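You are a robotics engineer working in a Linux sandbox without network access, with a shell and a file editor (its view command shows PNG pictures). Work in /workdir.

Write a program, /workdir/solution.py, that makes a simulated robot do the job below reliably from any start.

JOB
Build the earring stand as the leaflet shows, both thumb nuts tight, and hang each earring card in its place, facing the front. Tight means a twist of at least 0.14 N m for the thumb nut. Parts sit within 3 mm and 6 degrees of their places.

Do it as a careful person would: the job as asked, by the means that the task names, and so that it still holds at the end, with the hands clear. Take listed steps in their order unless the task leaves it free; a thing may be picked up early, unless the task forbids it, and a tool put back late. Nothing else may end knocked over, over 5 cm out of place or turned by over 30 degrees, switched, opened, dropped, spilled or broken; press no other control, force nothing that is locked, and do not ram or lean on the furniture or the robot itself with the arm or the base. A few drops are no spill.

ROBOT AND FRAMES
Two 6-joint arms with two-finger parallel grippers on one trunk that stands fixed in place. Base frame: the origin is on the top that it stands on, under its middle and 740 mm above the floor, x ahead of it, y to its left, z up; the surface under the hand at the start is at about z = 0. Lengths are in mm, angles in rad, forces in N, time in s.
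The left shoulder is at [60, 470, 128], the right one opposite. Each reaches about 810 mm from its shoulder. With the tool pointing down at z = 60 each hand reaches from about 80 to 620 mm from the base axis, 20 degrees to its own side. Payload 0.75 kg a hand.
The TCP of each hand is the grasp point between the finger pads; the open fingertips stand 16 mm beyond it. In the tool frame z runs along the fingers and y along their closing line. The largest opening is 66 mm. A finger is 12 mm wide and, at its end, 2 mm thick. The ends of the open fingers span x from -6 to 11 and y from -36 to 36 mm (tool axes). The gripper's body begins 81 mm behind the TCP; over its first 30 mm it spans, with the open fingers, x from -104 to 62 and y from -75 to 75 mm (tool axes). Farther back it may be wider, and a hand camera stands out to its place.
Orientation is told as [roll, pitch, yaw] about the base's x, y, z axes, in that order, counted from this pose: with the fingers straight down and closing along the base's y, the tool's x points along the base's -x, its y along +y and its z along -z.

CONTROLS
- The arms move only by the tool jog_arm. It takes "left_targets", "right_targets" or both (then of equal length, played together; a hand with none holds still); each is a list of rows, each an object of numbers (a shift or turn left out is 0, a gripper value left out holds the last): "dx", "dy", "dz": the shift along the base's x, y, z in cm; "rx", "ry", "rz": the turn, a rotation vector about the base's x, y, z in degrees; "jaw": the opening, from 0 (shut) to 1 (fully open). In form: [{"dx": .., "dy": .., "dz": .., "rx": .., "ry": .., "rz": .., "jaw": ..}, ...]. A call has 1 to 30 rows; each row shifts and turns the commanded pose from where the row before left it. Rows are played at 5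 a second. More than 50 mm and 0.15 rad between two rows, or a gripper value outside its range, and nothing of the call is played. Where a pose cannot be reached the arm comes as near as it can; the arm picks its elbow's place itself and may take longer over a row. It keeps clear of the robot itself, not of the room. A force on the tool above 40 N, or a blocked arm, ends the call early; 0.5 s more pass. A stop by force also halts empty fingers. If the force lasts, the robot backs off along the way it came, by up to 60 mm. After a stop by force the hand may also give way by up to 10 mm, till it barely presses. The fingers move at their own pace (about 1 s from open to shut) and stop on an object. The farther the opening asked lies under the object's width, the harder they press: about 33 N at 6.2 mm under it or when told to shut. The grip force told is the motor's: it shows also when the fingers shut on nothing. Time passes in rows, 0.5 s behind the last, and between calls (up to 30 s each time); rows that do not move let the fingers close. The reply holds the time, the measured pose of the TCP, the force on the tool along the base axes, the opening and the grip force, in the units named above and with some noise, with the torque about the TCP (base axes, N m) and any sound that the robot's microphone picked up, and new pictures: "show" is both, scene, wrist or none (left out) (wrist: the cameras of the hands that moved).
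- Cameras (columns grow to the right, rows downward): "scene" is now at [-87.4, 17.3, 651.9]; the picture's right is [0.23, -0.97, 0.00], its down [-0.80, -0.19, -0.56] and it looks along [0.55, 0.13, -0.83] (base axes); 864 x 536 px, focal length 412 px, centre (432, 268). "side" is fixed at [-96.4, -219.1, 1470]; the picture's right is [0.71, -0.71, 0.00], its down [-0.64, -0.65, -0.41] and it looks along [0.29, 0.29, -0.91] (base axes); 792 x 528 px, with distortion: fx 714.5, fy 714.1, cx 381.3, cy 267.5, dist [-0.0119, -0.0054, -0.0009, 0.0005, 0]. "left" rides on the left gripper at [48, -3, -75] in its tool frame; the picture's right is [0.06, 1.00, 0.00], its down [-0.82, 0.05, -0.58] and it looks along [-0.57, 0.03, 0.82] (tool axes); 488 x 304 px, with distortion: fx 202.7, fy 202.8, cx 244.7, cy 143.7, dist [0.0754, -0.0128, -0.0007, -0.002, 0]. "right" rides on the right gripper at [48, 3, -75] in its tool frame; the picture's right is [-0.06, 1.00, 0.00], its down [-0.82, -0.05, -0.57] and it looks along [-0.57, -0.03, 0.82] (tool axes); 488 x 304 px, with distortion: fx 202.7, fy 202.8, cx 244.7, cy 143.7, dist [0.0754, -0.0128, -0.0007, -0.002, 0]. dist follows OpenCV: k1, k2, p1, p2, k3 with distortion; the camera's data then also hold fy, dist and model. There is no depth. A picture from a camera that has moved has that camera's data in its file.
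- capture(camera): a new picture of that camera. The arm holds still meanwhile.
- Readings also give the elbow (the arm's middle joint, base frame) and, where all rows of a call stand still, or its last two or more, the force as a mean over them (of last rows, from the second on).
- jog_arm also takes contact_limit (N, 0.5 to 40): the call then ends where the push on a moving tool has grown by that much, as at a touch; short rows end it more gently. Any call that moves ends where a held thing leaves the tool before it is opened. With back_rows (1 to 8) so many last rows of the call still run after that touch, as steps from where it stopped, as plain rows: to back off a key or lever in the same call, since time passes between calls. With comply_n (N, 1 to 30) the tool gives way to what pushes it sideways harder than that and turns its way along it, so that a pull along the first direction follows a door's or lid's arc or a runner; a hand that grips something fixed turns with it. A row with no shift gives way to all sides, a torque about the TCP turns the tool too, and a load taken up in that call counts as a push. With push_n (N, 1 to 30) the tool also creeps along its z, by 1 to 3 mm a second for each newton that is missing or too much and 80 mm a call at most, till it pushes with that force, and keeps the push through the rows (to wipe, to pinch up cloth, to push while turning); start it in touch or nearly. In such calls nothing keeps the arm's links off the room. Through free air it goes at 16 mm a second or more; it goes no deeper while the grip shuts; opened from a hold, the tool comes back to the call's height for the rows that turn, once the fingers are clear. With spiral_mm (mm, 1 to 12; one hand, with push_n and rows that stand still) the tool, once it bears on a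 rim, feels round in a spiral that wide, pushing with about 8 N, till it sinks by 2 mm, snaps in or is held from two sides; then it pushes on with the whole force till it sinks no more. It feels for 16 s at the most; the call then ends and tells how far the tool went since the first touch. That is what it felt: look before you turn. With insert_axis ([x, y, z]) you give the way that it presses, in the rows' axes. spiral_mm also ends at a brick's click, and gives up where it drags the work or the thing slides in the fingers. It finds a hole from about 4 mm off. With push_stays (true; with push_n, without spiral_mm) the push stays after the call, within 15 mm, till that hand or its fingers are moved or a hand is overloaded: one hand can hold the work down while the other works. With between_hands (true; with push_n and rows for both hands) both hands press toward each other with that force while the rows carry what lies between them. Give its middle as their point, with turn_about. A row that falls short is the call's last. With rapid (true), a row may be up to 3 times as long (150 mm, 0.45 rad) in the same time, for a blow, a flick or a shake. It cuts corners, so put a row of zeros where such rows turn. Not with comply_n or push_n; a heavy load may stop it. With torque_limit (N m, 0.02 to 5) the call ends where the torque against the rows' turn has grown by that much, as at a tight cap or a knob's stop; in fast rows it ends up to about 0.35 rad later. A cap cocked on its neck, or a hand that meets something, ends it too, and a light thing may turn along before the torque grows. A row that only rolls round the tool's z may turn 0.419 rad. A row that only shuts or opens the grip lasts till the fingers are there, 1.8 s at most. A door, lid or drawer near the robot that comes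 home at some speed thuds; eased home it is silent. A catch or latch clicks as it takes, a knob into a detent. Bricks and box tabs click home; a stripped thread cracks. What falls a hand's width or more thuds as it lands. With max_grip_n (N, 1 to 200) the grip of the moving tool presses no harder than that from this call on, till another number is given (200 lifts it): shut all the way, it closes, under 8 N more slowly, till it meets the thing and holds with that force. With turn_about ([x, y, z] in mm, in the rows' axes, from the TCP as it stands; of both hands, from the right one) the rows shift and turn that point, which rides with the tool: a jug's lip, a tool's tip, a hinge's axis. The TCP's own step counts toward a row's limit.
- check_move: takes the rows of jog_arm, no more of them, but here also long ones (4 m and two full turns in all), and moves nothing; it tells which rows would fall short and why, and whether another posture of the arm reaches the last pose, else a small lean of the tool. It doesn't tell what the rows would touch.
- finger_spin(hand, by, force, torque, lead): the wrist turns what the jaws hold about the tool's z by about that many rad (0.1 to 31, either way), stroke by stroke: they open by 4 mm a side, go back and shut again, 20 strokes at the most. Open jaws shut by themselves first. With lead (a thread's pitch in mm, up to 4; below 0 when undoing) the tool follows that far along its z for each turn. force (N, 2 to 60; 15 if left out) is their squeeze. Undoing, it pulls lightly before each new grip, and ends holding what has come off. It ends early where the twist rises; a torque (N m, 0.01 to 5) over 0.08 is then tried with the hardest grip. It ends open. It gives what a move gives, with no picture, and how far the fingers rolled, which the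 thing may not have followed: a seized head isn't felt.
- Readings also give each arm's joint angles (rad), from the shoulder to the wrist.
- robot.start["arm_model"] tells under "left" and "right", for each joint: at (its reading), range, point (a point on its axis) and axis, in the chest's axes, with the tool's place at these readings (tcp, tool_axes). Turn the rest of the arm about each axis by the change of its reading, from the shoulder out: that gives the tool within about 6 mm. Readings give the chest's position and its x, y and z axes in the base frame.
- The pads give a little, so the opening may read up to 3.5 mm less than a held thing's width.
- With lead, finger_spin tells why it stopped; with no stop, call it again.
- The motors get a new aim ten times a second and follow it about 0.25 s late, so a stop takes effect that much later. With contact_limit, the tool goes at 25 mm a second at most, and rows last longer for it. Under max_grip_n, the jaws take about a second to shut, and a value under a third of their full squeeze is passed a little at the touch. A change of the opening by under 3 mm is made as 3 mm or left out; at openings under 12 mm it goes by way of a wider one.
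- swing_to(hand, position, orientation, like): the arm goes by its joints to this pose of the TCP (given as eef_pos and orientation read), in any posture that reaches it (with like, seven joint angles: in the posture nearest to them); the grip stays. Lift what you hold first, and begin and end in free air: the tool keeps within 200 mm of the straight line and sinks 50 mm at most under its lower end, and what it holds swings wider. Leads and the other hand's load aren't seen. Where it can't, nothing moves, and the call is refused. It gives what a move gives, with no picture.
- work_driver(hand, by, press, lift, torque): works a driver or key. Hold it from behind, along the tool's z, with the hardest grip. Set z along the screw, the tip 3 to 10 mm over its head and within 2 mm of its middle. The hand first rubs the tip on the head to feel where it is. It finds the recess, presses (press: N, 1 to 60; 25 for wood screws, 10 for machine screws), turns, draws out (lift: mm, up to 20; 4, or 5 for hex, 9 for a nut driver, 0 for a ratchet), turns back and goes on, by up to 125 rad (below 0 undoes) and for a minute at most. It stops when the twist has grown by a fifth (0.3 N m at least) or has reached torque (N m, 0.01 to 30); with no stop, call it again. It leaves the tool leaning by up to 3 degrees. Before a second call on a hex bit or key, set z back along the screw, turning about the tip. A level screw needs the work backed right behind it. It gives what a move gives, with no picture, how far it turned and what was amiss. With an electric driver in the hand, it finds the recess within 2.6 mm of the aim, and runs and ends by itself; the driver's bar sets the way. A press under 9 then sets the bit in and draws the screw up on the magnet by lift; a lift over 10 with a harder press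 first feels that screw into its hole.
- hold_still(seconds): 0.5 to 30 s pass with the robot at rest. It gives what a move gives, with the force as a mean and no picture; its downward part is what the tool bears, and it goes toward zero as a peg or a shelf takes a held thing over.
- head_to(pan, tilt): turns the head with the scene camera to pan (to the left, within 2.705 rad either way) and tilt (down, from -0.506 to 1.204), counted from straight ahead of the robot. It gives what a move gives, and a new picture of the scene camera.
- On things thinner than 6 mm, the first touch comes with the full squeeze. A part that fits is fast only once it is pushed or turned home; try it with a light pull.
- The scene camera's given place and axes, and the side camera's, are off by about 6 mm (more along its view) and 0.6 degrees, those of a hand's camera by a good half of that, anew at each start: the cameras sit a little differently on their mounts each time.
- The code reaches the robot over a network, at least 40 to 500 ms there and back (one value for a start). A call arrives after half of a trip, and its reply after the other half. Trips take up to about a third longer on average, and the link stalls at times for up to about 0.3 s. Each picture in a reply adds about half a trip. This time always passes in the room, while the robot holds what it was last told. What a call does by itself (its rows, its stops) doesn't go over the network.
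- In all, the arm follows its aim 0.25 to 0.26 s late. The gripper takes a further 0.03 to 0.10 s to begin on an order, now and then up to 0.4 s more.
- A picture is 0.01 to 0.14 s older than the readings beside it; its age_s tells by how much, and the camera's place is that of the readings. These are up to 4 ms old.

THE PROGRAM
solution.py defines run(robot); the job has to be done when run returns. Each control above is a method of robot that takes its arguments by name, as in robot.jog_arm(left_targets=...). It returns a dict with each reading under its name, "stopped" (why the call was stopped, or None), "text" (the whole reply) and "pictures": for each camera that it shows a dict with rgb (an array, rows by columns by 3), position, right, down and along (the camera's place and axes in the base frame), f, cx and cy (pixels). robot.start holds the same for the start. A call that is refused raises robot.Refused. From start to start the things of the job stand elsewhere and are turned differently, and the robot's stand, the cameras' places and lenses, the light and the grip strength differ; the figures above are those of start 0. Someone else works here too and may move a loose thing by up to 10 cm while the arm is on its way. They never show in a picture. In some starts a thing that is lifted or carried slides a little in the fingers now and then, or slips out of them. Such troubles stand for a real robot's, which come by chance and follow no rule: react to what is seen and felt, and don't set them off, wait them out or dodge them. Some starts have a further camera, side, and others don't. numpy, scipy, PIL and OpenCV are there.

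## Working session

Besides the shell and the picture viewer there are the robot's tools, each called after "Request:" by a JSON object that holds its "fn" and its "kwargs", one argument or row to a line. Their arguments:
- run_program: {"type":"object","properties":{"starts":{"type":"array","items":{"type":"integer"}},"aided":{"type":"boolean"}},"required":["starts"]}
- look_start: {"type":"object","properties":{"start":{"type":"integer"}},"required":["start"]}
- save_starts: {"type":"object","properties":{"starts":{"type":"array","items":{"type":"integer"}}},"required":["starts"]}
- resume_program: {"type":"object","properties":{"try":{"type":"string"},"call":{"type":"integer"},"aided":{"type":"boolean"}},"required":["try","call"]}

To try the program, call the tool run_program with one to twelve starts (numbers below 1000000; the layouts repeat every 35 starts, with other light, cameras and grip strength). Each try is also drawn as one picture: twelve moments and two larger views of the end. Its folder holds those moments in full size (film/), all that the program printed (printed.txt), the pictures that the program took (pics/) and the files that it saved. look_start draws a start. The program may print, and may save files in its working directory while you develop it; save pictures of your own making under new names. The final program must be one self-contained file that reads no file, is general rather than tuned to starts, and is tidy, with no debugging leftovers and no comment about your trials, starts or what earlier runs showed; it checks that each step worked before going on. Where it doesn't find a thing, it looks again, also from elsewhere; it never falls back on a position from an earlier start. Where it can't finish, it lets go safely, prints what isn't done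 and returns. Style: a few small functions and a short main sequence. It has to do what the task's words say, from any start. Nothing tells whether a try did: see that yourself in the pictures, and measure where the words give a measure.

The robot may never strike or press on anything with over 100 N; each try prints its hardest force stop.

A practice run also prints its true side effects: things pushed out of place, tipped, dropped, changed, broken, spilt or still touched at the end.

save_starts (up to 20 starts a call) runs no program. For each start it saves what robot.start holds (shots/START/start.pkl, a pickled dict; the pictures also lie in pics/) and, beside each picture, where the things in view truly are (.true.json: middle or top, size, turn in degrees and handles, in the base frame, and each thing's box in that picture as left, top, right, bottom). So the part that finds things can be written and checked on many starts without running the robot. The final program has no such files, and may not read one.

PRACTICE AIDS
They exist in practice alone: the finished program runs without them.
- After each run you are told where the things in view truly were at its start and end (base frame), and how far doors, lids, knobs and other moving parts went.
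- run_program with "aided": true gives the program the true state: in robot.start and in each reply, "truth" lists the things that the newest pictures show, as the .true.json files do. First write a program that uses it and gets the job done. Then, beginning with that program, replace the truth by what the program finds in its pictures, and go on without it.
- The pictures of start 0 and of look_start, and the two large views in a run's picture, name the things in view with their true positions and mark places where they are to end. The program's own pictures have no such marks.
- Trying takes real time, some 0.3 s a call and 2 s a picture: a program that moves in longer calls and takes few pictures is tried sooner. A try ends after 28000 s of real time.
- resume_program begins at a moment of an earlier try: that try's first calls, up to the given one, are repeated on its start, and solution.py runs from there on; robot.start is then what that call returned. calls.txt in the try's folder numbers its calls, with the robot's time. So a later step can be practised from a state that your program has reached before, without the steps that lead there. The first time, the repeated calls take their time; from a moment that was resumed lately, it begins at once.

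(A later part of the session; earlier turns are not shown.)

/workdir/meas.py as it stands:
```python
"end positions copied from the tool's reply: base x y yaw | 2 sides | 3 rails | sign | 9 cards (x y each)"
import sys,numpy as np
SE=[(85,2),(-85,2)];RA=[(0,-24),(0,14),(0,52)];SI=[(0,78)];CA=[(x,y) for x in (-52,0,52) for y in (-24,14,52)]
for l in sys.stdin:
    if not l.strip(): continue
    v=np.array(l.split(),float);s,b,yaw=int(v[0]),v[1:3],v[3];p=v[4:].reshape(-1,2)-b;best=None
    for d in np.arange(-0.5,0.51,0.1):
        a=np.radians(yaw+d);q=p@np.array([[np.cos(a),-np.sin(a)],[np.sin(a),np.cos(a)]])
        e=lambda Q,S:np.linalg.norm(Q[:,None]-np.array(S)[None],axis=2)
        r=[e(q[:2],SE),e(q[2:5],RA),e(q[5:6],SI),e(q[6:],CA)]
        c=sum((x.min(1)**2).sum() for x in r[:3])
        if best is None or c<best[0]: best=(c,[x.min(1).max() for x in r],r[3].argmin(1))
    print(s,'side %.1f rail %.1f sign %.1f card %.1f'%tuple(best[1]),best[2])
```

Request:
{"fn": "run_program", "kwargs": {
  "starts": [151,152,153,154,155,156,157,158,159,160],
  "aided": false
}}

```text
start 151: the program ran to its end; ended at 1228 s after 619 calls; force stops 0; side effects: none; picture: runs/063_start151/film.png
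truly, at the start (base frame, mm): earring stand base middle [339.0, 188.0, 18.0], turned 168.0 degrees; stepped side middle [341.0, 505.0, 84.0], turned -85.0 degrees; stepped side middle [345.0, 466.0, 84.0], turned -85.0 degrees; card rail middle [347.0, 351.0, 32.0], turned 5.0 degrees; card rail middle [345.0, 377.0, 32.0], turned 5.0 degrees; card rail middle [342.0, 403.0, 32.0], turned 5.0 degrees; stall sign middle [340.0, 429.0, 45.0], turned 5.0 degrees; earring card middle [420.0, -22.0, 31.0], turned -92.0 degrees; earring card middle [366.0, 36.0, 31.0], turned -92.0 degrees; earring card middle [474.0, -79.0, 31.0], turned -92.0 degrees; earring card middle [363.0, -76.0, 31.0], turned -92.0 degrees; earring card middle [422.0, 34.0, 31.0], turned -92.0 degrees; earring card middle [476.0, -23.0, 31.0], turned -92.0 degrees; earring card middle [419.0, -78.0, 31.0], turned -92.0 degrees; earring card middle [364.0, -20.0, 31.0], turned -92.0 degrees; earring card middle [478.0, 32.0, 31.0], turned -92.0 degrees
truly, at the end (base frame, mm): earring stand base middle [334.0, 197.0, 18.0], turned 170.0 degrees; stepped side middle [417.0, 181.0, 84.0], turned 170.0 degrees; stepped side middle [249.0, 209.0, 84.0], turned 170.0 degrees; card rail middle [338.0, 221.0, 74.0], turned -9.0 degrees; card rail middle [332.0, 183.0, 102.0], turned -9.0 degrees; card rail middle [325.0, 146.0, 130.0], turned -9.0 degrees; stall sign middle [321.0, 120.0, 171.0], turned -9.0 degrees; earring card middle [389.0, 213.0, 61.0], turned 171.0 degrees; earring card middle [376.0, 138.0, 117.0], turned 171.0 degrees; earring card middle [288.0, 229.0, 61.0], turned 171.0 degrees; earring card middle [384.0, 175.0, 89.0], turned 171.0 degrees; earring card middle [331.0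, 184.0, 89.0], turned 171.0 degrees; earring card middle [281.0, 192.0, 89.0], turned 171.0 degrees; earring card middle [274.0, 154.0, 117.0], turned 171.0 degrees; earring card middle [325.0, 146.0, 117.0], turned 171.0 degrees; earring card middle [337.0, 221.0, 61.0], turned 171.0 degrees

start 152: the program ran to its end; ended at 1398 s after 654 calls; force stops 0; side effects: none; picture: runs/063_start152/film.png
truly, at the start (base frame, mm): earring stand base middle [381.0, 253.0, 18.0], turned -81.0 degrees; stepped side middle [308.0, 568.0, 84.0], turned -93.0 degrees; stepped side middle [306.0, 528.0, 84.0], turned -93.0 degrees; card rail middle [293.0, 415.0, 32.0], turned -3.0 degrees; card rail middle [294.0, 441.0, 32.0], turned -3.0 degrees; card rail middle [295.0, 467.0, 32.0], turned -3.0 degrees; stall sign middle [296.0, 493.0, 45.0], turned -3.0 degrees; earring card middle [417.0, 13.0, 31.0], turned -95.0 degrees; earring card middle [366.0, 73.0, 31.0], turned -95.0 degrees; earring card middle [469.0, -47.0, 31.0], turned -95.0 degrees; earring card middle [357.0, -38.0, 31.0], turned -95.0 degrees; earring card middle [422.0, 69.0, 31.0], turned -95.0 degrees; earring card middle [473.0, 8.0, 31.0], turned -95.0 degrees; earring card middle [413.0, -43.0, 31.0], turned -95.0 degrees; earring card middle [361.0, 17.0, 31.0], turned -95.0 degrees; earring card middle [478.0, 64.0, 31.0], turned -95.0 degrees
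truly, at the end (base frame, mm): earring stand base middle [378.0, 253.0, 18.0], turned -81.0 degrees; stepped side middle [367.0, 337.0, 84.0], turned -81.0 degrees; stepped side middle [393.0, 169.0, 84.0], turned -81.0 degrees; card rail middle [354.0, 249.0, 74.0], turned -81.0 degrees; card rail middle [391.0, 255.0, 102.0], turned -81.0 degrees; card rail middle [429.0, 261.0, 130.0], turned -81.0 degrees; stall sign middle [455.0, 265.0, 171.0], turned -81.0 degrees; earring card middle [345.0, 300.0, 61.0], turned -81.0 degrees; earring card middle [421.0, 311.0, 117.0], turned -81.0 degrees; earring card middle [361.0, 198.0, 61.0], turned -81.0 degrees; earring card middle [383.0, 305.0, 89.0], turned -81.0 degrees; earring card middle [391.0, 254.0, 89.0], turned -81.0 degrees; earring card middle [399.0, 203.0, 89.0], turned -81.0 degrees; earring card middle [436.0, 209.0, 117.0], turned -81.0 degrees; earring card middle [428.0, 260.0, 117.0], turned -81.0 degrees; earring card middle [354.0, 248.0, 61.0], turned -81.0 degrees

start 153: the program ran to its end; ended at 1651 s after 710 calls; force stops 0; side effects: none; picture: runs/063_start153/film.png
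truly, at the start (base frame, mm): earring stand base middle [190.0, 166.0, 18.0], turned 101.0 degrees; stepped side middle [380.0, 512.0, 84.0], turned -81.0 degrees; stepped side middle [386.0, 472.0, 84.0], turned -81.0 degrees; card rail middle [395.0, 358.0, 32.0], turned 9.0 degrees; card rail middle [391.0, 384.0, 32.0], turned 9.0 degrees; card rail middle [387.0, 410.0, 32.0], turned 9.0 degrees; stall sign middle [383.0, 435.0, 45.0], turned 9.0 degrees; earring card middle [414.0, 57.0, 31.0], turned -101.0 degrees; earring card middle [370.0, 123.0, 31.0], turned -101.0 degrees; earring card middle [458.0, -9.0, 31.0], turned -101.0 degrees; earring card middle [348.0, 13.0, 31.0], turned -101.0 degrees; earring card middle [425.0, 112.0, 31.0], turned -101.0 degrees; earring card middle [469.0, 46.0, 31.0], turned -101.0 degrees; earring card middle [403.0, 2.0, 31.0], turned -101.0 degrees; earring card middle [359.0, 68.0, 31.0], turned -101.0 degrees; earring card middle [480.0, 101.0, 31.0], turned -101.0 degrees
truly, at the end (base frame, mm): earring stand base middle [187.0, 174.0, 18.0], turned 103.0 degrees; stepped side middle [204.0, 91.0, 84.0], turned 102.0 degrees; stepped side middle [167.0, 256.0, 84.0], turned 102.0 degrees; card rail middle [211.0, 179.0, 74.0], turned -77.0 degrees; card rail middle [174.0, 171.0, 102.0], turned -77.0 degrees; card rail middle [137.0, 163.0, 130.0], turned -77.0 degrees; stall sign middle [111.0, 157.0, 171.0], turned -77.0 degrees; earring card middle [222.0, 129.0, 61.0], turned 103.0 degrees; earring card middle [148.0, 112.0, 117.0], turned 103.0 degrees; earring card middle [200.0, 230.0, 61.0], turned 103.0 degrees; earring card middle [186.0, 121.0, 89.0], turned 103.0 degrees; earring card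 middle [174.0, 171.0, 89.0], turned 103.0 degrees; earring card middle [163.0, 221.0, 89.0], turned 103.0 degrees; earring card middle [126.0, 214.0, 117.0], turned 103.0 degrees; earring card middle [137.0, 162.0, 117.0], turned 103.0 degrees; earring card middle [211.0, 180.0, 61.0], turned 103.0 degrees
Trouble: a move was cut short: stopped in row 11 (left hand): the held thing left the tool; the commanded pose is now the measured one

start 154: the program ran to its end; ended at 1337 s after 676 calls; force stops 0; side effects: none; picture: runs/063_start154/film.png
truly, at the start (base frame, mm): earring stand base middle [269.0, 210.0, 18.0], turned -177.0 degrees; stepped side middle [413.0, 518.0, 84.0], turned -93.0 degrees; stepped side middle [411.0, 478.0, 84.0], turned -93.0 degrees; card rail middle [397.0, 364.0, 32.0], turned -3.0 degrees; card rail middle [399.0, 390.0, 32.0], turned -3.0 degrees; card rail middle [400.0, 416.0, 32.0], turned -3.0 degrees; stall sign middle [401.0, 442.0, 45.0], turned -3.0 degrees; earring card middle [421.0, -20.0, 31.0], turned -95.0 degrees; earring card middle [370.0, 40.0, 31.0], turned -95.0 degrees; earring card middle [472.0, -81.0, 31.0], turned -95.0 degrees; earring card middle [360.0, -71.0, 31.0], turned -95.0 degrees; earring card middle [425.0, 36.0, 31.0], turned -95.0 degrees; earring card middle [476.0, -25.0, 31.0], turned -95.0 degrees; earring card middle [416.0, -76.0, 31.0], turned -95.0 degrees; earring card middle [365.0, -15.0, 31.0], turned -95.0 degrees; earring card middle [481.0, 31.0, 31.0], turned -95.0 degrees
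truly, at the end (base frame, mm): earring stand base middle [265.0, 217.0, 18.0], turned -176.0 degrees; stepped side middle [350.0, 220.0, 84.0], turned -177.0 degrees; stepped side middle [180.0, 209.0, 84.0], turned -176.0 degrees; card rail middle [263.0, 241.0, 74.0], turned 4.0 degrees; card rail middle [266.0, 203.0, 102.0], turned 4.0 degrees; card rail middle [268.0, 165.0, 130.0], turned 4.0 degrees; stall sign middle [269.0, 139.0, 171.0], turned 4.0 degrees; earring card middle [315.0, 244.0, 61.0], turned -176.0 degrees; earring card middle [321.0, 169.0, 117.0], turned -176.0 degrees; earring card middle [210.0, 238.0, 61.0], turned -176.0 degrees; earring card middle [316.0, 206.0, 89.0], turned -176.0 degrees; earring card middle [265.0, 203.0, 89.0], turned -176.0 degrees; earring card middle [212.0, 200.0, 89.0], turned -176.0 degrees; earring card middle [215.0, 162.0, 117.0], turned -176.0 degrees; earring card middle [267.0, 165.0, 117.0], turned -176.0 degrees; earring card middle [262.0, 241.0, 61.0], turned -176.0 degrees

start 155: the program ran to its end; ended at 1196 s after 626 calls; force stops 0; side effects: none; picture: runs/063_start155/film.png
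truly, at the start (base frame, mm): earring stand base middle [292.0, 204.0, 18.0], turned -95.0 degrees; stepped side middle [302.0, 511.0, 84.0], turned -92.0 degrees; stepped side middle [301.0, 471.0, 84.0], turned -92.0 degrees; card rail middle [290.0, 357.0, 32.0], turned -2.0 degrees; card rail middle [291.0, 383.0, 32.0], turned -2.0 degrees; card rail middle [292.0, 409.0, 32.0], turned -2.0 degrees; stall sign middle [292.0, 435.0, 45.0], turned -2.0 degrees; earring card middle [381.0, -37.0, 31.0], turned -97.0 degrees; earring card middle [333.0, 26.0, 31.0], turned -97.0 degrees; earring card middle [430.0, -100.0, 31.0], turned -97.0 degrees; earring card middle [319.0, -85.0, 31.0], turned -97.0 degrees; earring card middle [389.0, 19.0, 31.0], turned -97.0 degrees; earring card middle [437.0, -44.0, 31.0], turned -97.0 degrees; earring card middle [374.0, -92.0, 31.0], turned -97.0 degrees; earring card middle [326.0, -30.0, 31.0], turned -97.0 degrees; earring card middle [444.0, 11.0, 31.0], turned -97.0 degrees
truly, at the end (base frame, mm): earring stand base middle [290.0, 199.0, 18.0], turned -92.0 degrees; stepped side middle [295.0, 283.0, 84.0], turned -92.0 degrees; stepped side middle [289.0, 113.0, 84.0], turned -92.0 degrees; card rail middle [266.0, 199.0, 74.0], turned 88.0 degrees; card rail middle [304.0, 198.0, 102.0], turned -92.0 degrees; card rail middle [341.0, 197.0, 130.0], turned -92.0 degrees; stall sign middle [367.0, 197.0, 171.0], turned -92.0 degrees; earring card middle [267.0, 251.0, 61.0], turned -92.0 degrees; earring card middle [343.0, 249.0, 117.0], turned -92.0 degrees; earring card middle [264.0, 147.0, 61.0], turned -92.0 degrees; earring card middle [305.0, 250.0, 89.0], turned -92.0 degrees; earring card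 middle [303.0, 199.0, 89.0], turned -92.0 degrees; earring card middle [302.0, 146.0, 89.0], turned -92.0 degrees; earring card middle [339.0, 145.0, 117.0], turned -92.0 degrees; earring card middle [341.0, 196.0, 117.0], turned -92.0 degrees; earring card middle [265.0, 199.0, 61.0], turned -92.0 degrees

start 156: the program ran to its end; ended at 1354 s after 620 calls; force stops 0; side effects: none; picture: runs/063_start156/film.png
truly, at the start (base frame, mm): earring stand base middle [389.0, 194.0, 18.0], turned 17.0 degrees; stepped side middle [363.0, 514.0, 84.0], turned -92.0 degrees; stepped side middle [362.0, 474.0, 84.0], turned -92.0 degrees; card rail middle [351.0, 361.0, 32.0], turned -2.0 degrees; card rail middle [351.0, 387.0, 32.0], turned -2.0 degrees; card rail middle [352.0, 413.0, 32.0], turned -2.0 degrees; stall sign middle [353.0, 439.0, 45.0], turned -2.0 degrees; earring card middle [416.0, -39.0, 31.0], turned -96.0 degrees; earring card middle [366.0, 23.0, 31.0], turned -96.0 degrees; earring card middle [465.0, -101.0, 31.0], turned -96.0 degrees; earring card middle [354.0, -88.0, 31.0], turned -96.0 degrees; earring card middle [422.0, 17.0, 31.0], turned -96.0 degrees; earring card middle [472.0, -45.0, 31.0], turned -96.0 degrees; earring card middle [410.0, -94.0, 31.0], turned -96.0 degrees; earring card middle [360.0, -33.0, 31.0], turned -96.0 degrees; earring card middle [478.0, 11.0, 31.0], turned -96.0 degrees
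truly, at the end (base frame, mm): earring stand base middle [391.0, 199.0, 18.0], turned 19.0 degrees; stepped side middle [311.0, 173.0, 84.0], turned 19.0 degrees; stepped side middle [471.0, 229.0, 84.0], turned 20.0 degrees; card rail middle [400.0, 176.0, 74.0], turned -160.0 degrees; card rail middle [387.0, 212.0, 102.0], turned 20.0 degrees; card rail middle [374.0, 248.0, 130.0], turned 20.0 degrees; stall sign middle [366.0, 272.0, 171.0], turned 19.0 degrees; earring card middle [351.0, 159.0, 61.0], turned 20.0 degrees; earring card middle [326.0, 230.0, 117.0], turned 20.0 degrees; earring card middle [449.0, 194.0, 61.0], turned 20.0 degrees; earring card middle [337.0, 194.0, 89.0], turned 20.0 degrees; earring card middle [387.0, 212.0, 89.0], turned 20.0 degrees; earring card middle [435.0, 229.0, 89.0], turned 20.0 degrees; earring card middle [424.0, 265.0, 117.0], turned 20.0 degrees; earring card middle [376.0, 248.0, 117.0], turned 20.0 degrees; earring card middle [399.0, 176.0, 61.0], turned 20.0 degrees

start 157: the program ran to its end; ended at 1224 s after 633 calls; force stops 0; side effects: none; picture: runs/063_start157/film.png
truly, at the start (base frame, mm): earring stand base middle [354.0, 229.0, 18.0], turned -91.0 degrees; stepped side middle [285.0, 542.0, 84.0], turned -95.0 degrees; stepped side middle [281.0, 502.0, 84.0], turned -95.0 degrees; card rail middle [263.0, 389.0, 32.0], turned -5.0 degrees; card rail middle [266.0, 415.0, 32.0], turned -5.0 degrees; card rail middle [268.0, 441.0, 32.0], turned -5.0 degrees; stall sign middle [270.0, 467.0, 45.0], turned -5.0 degrees; earring card middle [381.0, 5.0, 31.0], turned -91.0 degrees; earring card middle [326.0, 63.0, 31.0], turned -91.0 degrees; earring card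 middle [436.0, -52.0, 31.0], turned -91.0 degrees; earring card middle [324.0, -49.0, 31.0], turned -91.0 degrees; earring card middle [382.0, 61.0, 31.0], turned -91.0 degrees; earring card middle [437.0, 4.0, 31.0], turned -91.0 degrees; earring card middle [380.0, -51.0, 31.0], turned -91.0 degrees; earring card middle [325.0, 7.0, 31.0], turned -91.0 degrees; earring card middle [438.0, 60.0, 31.0], turned -91.0 degrees
truly, at the end (base frame, mm): earring stand base middle [353.0, 235.0, 18.0], turned -94.0 degrees; stepped side middle [361.0, 319.0, 84.0], turned -94.0 degrees; stepped side middle [349.0, 150.0, 84.0], turned -94.0 degrees; card rail middle [329.0, 237.0, 74.0], turned -94.0 degrees; card rail middle [366.0, 234.0, 102.0], turned -94.0 degrees; card rail middle [404.0, 231.0, 130.0], turned -94.0 degrees; stall sign middle [430.0, 229.0, 171.0], turned -94.0 degrees; earring card middle [332.0, 289.0, 61.0], turned -94.0 degrees; earring card middle [408.0, 283.0, 117.0], turned -94.0 degrees; earring card middle [325.0, 183.0, 61.0], turned -94.0 degrees; earring card middle [370.0, 287.0, 89.0], turned -94.0 degrees; earring card middle [366.0, 234.0, 89.0], turned -94.0 degrees; earring card middle [363.0, 181.0, 89.0], turned -94.0 degrees; earring card middle [401.0, 180.0, 117.0], turned -94.0 degrees; earring card middle [404.0, 232.0, 117.0], turned -94.0 degrees; earring card middle [328.0, 236.0, 61.0], turned -94.0 degrees

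start 158: the program ran to its end; ended at 2078 s after 870 calls; force stops 0; side effects: none; picture: runs/063_start158/film.png
truly, at the start (base frame, mm): earring stand base middle [423.0, 195.0, 18.0], turned -90.0 degrees; stepped side middle [354.0, 512.0, 84.0], turned -96.0 degrees; stepped side middle [350.0, 473.0, 84.0], turned -96.0 degrees; card rail middle [330.0, 360.0, 32.0], turned -6.0 degrees; card rail middle [332.0, 386.0, 32.0], turned -6.0 degrees; card rail middle [335.0, 412.0, 32.0], turned -6.0 degrees; stall sign middle [338.0, 438.0, 45.0], turned -6.0 degrees; earring card middle [438.0, -47.0, 31.0], turned -90.0 degrees; earring card middle [382.0, 9.0, 31.0], turned -90.0 degrees; earring card middle [495.0, -102.0, 31.0], turned -90.0 degrees; earring card middle [383.0, -103.0, 31.0], turned -90.0 degrees; earring card middle [438.0, 9.0, 31.0], turned -90.0 degrees; earring card middle [494.0, -46.0, 31.0], turned -90.0 degrees; earring card middle [439.0, -103.0, 31.0], turned -90.0 degrees; earring card middle [382.0, -47.0, 31.0], turned -90.0 degrees; earring card middle [494.0, 10.0, 31.0], turned -90.0 degrees
truly, at the end (base frame, mm): earring stand base middle [418.0, 197.0, 18.0], turned -89.0 degrees; stepped side middle [418.0, 282.0, 84.0], turned -89.0 degrees; stepped side middle [421.0, 112.0, 84.0], turned -89.0 degrees; card rail middle [394.0, 197.0, 74.0], turned -89.0 degrees; card rail middle [432.0, 197.0, 102.0], turned -89.0 degrees; card rail middle [470.0, 197.0, 130.0], turned -89.0 degrees; stall sign middle [496.0, 198.0, 171.0], turned -89.0 degrees; earring card middle [392.0, 248.0, 61.0], turned -89.0 degrees; earring card middle [469.0, 251.0, 117.0], turned -89.0 degrees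; earring card middle [394.0, 145.0, 61.0], turned -89.0 degrees; earring card middle [430.0, 249.0, 89.0], turned -89.0 degrees; earring card middle [431.0, 197.0, 89.0], turned -89.0 degrees; earring card middle [432.0, 145.0, 89.0], turned -89.0 degrees; earring card middle [470.0, 146.0, 117.0], turned -89.0 degrees; earring card middle [470.0, 197.0, 117.0], turned -89.0 degrees; earring card middle [393.0, 197.0, 61.0], turned -89.0 degrees
Trouble: a move was cut short: stopped in row 6 (left hand): the held thing left the tool; the commanded pose is now the measured one
Trouble: a nut is not where it was
Trouble: the nut is not between the fingers

start 159: the program ran to its end; ended at 1302 s after 640 calls; force stops 0; side effects: none; picture: runs/063_start159/film.png
truly, at the start (base frame, mm): earring stand base middle [367.0, 173.0, 18.0], turned -180.0 degrees; stepped side middle [424.0, 464.0, 84.0], turned -94.0 degrees; stepped side middle [421.0, 424.0, 84.0], turned -94.0 degrees; card rail middle [405.0, 311.0, 32.0], turned -4.0 degrees; card rail middle [407.0, 337.0, 32.0], turned -4.0 degrees; card rail middle [409.0, 363.0, 32.0], turned -4.0 degrees; stall sign middle [410.0, 388.0, 45.0], turned -4.0 degrees; earring card middle [419.0, -29.0, 31.0], turned -101.0 degrees; earring card middle [375.0, 37.0, 31.0], turned -101.0 degrees; earring card middle [463.0, -94.0, 31.0], turned -101.0 degrees; earring card middle [353.0, -73.0, 31.0], turned -101.0 degrees; earring card middle [430.0, 26.0, 31.0], turned -101.0 degrees; earring card middle [474.0, -39.0, 31.0], turned -101.0 degrees; earring card middle [408.0, -84.0, 31.0], turned -101.0 degrees; earring card middle [364.0, -18.0, 31.0], turned -101.0 degrees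; earring card middle [485.0, 16.0, 31.0], turned -101.0 degrees
truly, at the end (base frame, mm): earring stand base middle [360.0, 172.0, 18.0], turned -177.0 degrees; stepped side middle [445.0, 175.0, 84.0], turned -177.0 degrees; stepped side middle [275.0, 165.0, 84.0], turned -177.0 degrees; card rail middle [359.0, 197.0, 74.0], turned 3.0 degrees; card rail middle [361.0, 159.0, 102.0], turned 3.0 degrees; card rail middle [363.0, 121.0, 130.0], turned 3.0 degrees; stall sign middle [365.0, 94.0, 171.0], turned 3.0 degrees; earring card middle [411.0, 200.0, 61.0], turned -177.0 degrees; earring card middle [416.0, 124.0, 117.0], turned -177.0 degrees; earring card middle [307.0, 194.0, 61.0], turned -177.0 degrees; earring card middle [413.0, 162.0, 89.0], turned -177.0 degrees; earring card middle [360.0, 159.0, 89.0], turned -177.0 degrees; earring card middle [309.0, 156.0, 89.0], turned -177.0 degrees; earring card middle [311.0, 118.0, 117.0], turned -177.0 degrees; earring card middle [363.0, 121.0, 117.0], turned -177.0 degrees; earring card middle [358.0, 197.0, 61.0], turned -177.0 degrees

start 160: the program ran to its end; ended at 1211 s after 640 calls; force stops 0; side effects: none; picture: runs/063_start160/film.png
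truly, at the start (base frame, mm): earring stand base middle [345.0, 184.0, 18.0], turned -86.0 degrees; stepped side middle [282.0, 501.0, 84.0], turned -78.0 degrees; stepped side middle [291.0, 462.0, 84.0], turned -78.0 degrees; card rail middle [306.0, 348.0, 32.0], turned 12.0 degrees; card rail middle [301.0, 374.0, 32.0], turned 12.0 degrees; card rail middle [295.0, 399.0, 32.0], turned 12.0 degrees; stall sign middle [290.0, 425.0, 45.0], turned 12.0 degrees; earring card middle [415.0, -37.0, 31.0], turned -94.0 degrees; earring card middle [363.0, 23.0, 31.0], turned -94.0 degrees; earring card middle [468.0, -96.0, 31.0], turned -94.0 degrees; earring card middle [356.0, -89.0, 31.0], turned -94.0 degrees; earring card middle [419.0, 19.0, 31.0], turned -94.0 degrees; earring card middle [471.0, -40.0, 31.0], turned -94.0 degrees; earring card middle [412.0, -92.0, 31.0], turned -94.0 degrees; earring card middle [359.0, -33.0, 31.0], turned -94.0 degrees; earring card middle [475.0, 16.0, 31.0], turned -94.0 degrees
truly, at the end (base frame, mm): earring stand base middle [342.0, 184.0, 18.0], turned -86.0 degrees; stepped side middle [338.0, 269.0, 84.0], turned -86.0 degrees; stepped side middle [349.0, 99.0, 84.0], turned -86.0 degrees; card rail middle [318.0, 182.0, 74.0], turned -86.0 degrees; card rail middle [356.0, 186.0, 102.0], turned -86.0 degrees; card rail middle [394.0, 188.0, 130.0], turned -86.0 degrees; stall sign middle [420.0, 190.0, 171.0], turned -86.0 degrees; earring card middle [314.0, 235.0, 61.0], turned -86.0 degrees; earring card middle [390.0, 240.0, 117.0], turned -86.0 degrees; earring card middle [321.0, 130.0, 61.0], turned -86.0 degrees; earring card middle [352.0, 239.0, 89.0], turned -86.0 degrees; earring card middle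 [356.0, 186.0, 89.0], turned -86.0 degrees; earring card middle [359.0, 133.0, 89.0], turned -86.0 degrees; earring card middle [397.0, 135.0, 117.0], turned -86.0 degrees; earring card middle [394.0, 187.0, 117.0], turned -86.0 degrees; earring card middle [318.0, 184.0, 61.0], turned -86.0 degrees
Trouble: the black card is not between the fingers
```

```bash
cd /workdir; python3 meas.py <<'EOF'
151 334 197 170 417 181 249 209 338 221 332 183 325 146 321 120 389 213 376 138 288 229 384 175 331 184 281 192 274 154 325 146 337 221
152 378 253 -81 367 337 393 169 354 249 391 255 429 261 455 265 345 300 421 311 361 198 383 305 391 254 399 203 436 209 428 260 354 248
153 187 174 103 204 91 167 256 211 179 174 171 137 163 111 157 222 129 148 112 200 230 186 121 174 171 163 221 126 214 137 162 211 180
154 265 217 -176 350 220 180 209 263 241 266 203 268 165 269 139 315 244 321 169 210 238 316 206 265 203 212 200 215 162 267 165 262 241
155 290 199 -92 295 283 289 113 266 199 304 198 341 197 367 197 267 251 343 249 264 147 305 250 303 199 302 146 339 145 341 196 265 199
156 391 199 19 311 173 471 229 400 176 387 212 374 248 366 272 351 159 326 230 449 194 337 194 387 212 435 229 424 265 376 248 399 176
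157 353 235 -94 361 319 349 150 329 237 366 234 404 231 430 229 332 289 408 283 325 183 370 287 366 234 363 181 401 180 404 232 328 236
158 418 197 -89 418 282 421 112 394 197 432 197 470 197 496 198 392 248 469 251 394 145 430 249 431 197 432 145 470 146 470 197 393 197
159 360 172 -177 445 175 275 165 359 197 361 159 363 121 365 94 411 200 416 124 307 194 413 162 360 159 309 156 311 118 363 121 358 197
160 342 184 -86 338 269 349 99 318 182 356 186 394 188 420 190 314 235 390 240 321 130 352 239 356 186 359 133 397 135 394 187 318 184
EOF
cmp solution.py runs/063_start160/solution.py && echo same; grep -c "Not done" runs/063_start*/printed.txt | tr '\n' ' '
```

```text
151 side 0.8 rail 0.5 sign 0.1 card 1.3 [0 2 6 1 4 7 8 5 3]
152 side 0.3 rail 0.8 sign 0.1 card 1.8 [0 2 6 1 4 7 8 5 3]
153 side 0.7 rail 0.8 sign 0.1 card 1.5 [0 2 6 1 4 7 8 5 3]
154 side 0.9 rail 0.5 sign 0.8 card 2.0 [0 2 6 1 4 7 8 5 3]
155 side 1.0 rail 1.0 sign 1.1 card 1.6 [0 2 6 1 4 7 8 5 3]
156 side 0.9 rail 1.2 sign 0.9 card 2.1 [0 2 6 1 4 7 8 5 3]
157 side 0.7 rail 1.0 sign 0.8 card 1.9 [0 2 6 1 4 7 8 5 3]
158 side 0.8 rail 0.7 sign 0.1 card 1.4 [0 2 6 1 4 7 8 5 3]
159 side 0.3 rail 1.1 sign 0.4 card 1.3 [0 2 6 1 4 7 8 5 3]
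160 side 1.0 rail 1.0 sign 0.6 card 2.2 [0 2 6 1 4 7 8 5 3]
same
runs/063_start151/printed.txt:0 runs/063_start152/printed.txt:0 runs/063_start153/printed.txt:0 runs/063_start154/printed.txt:0 runs/063_start155/printed.txt:0 runs/063_start156/printed.txt:0 runs/063_start157/printed.txt:0 runs/063_start158/printed.txt:0 runs/063_start159/printed.txt:0 runs/063_start160/printed.txt:0 
```

View /workdir/runs/063_start158/film.png

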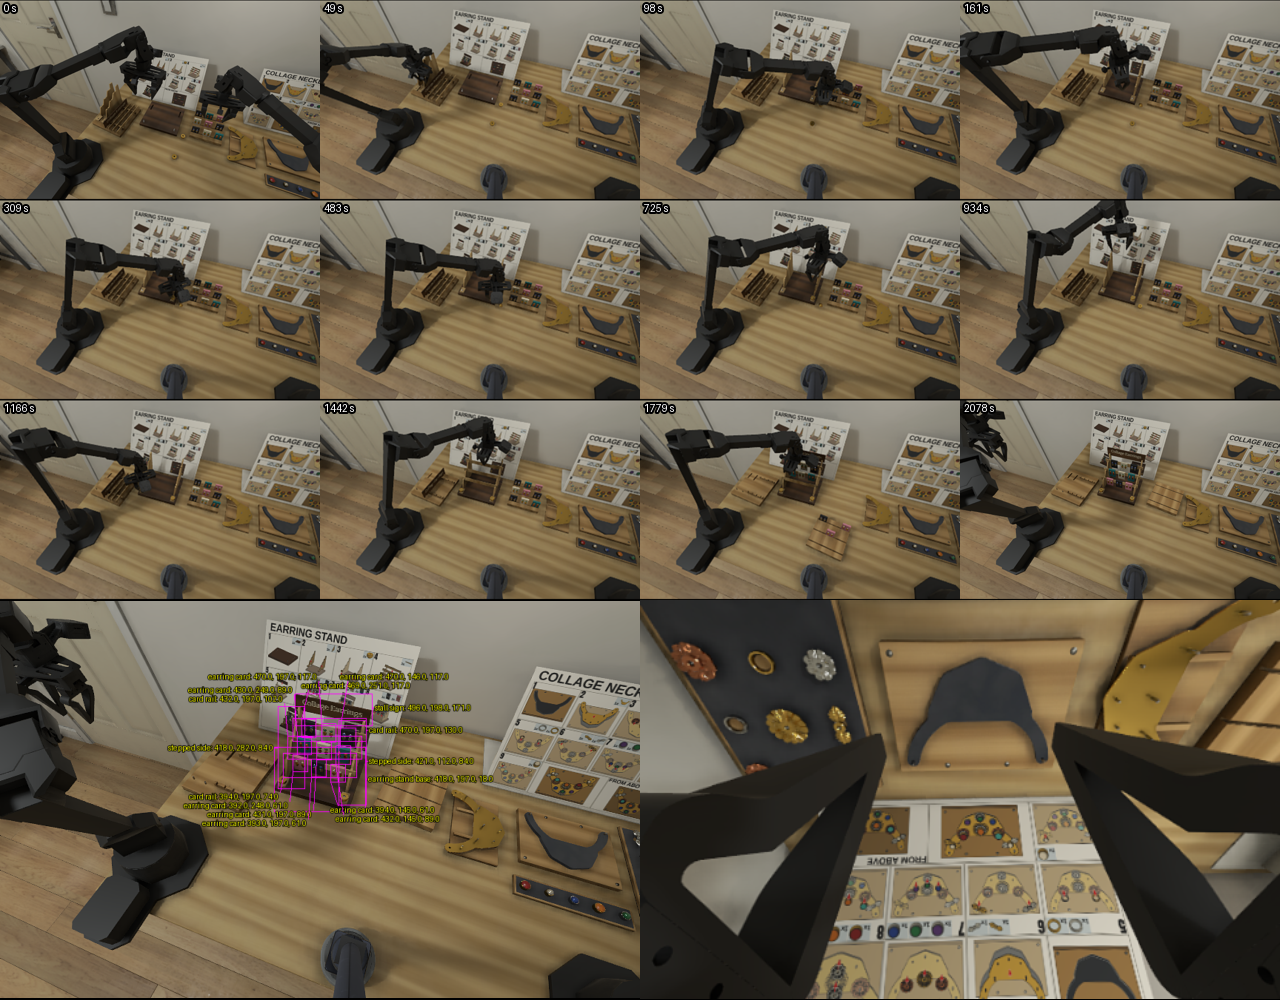

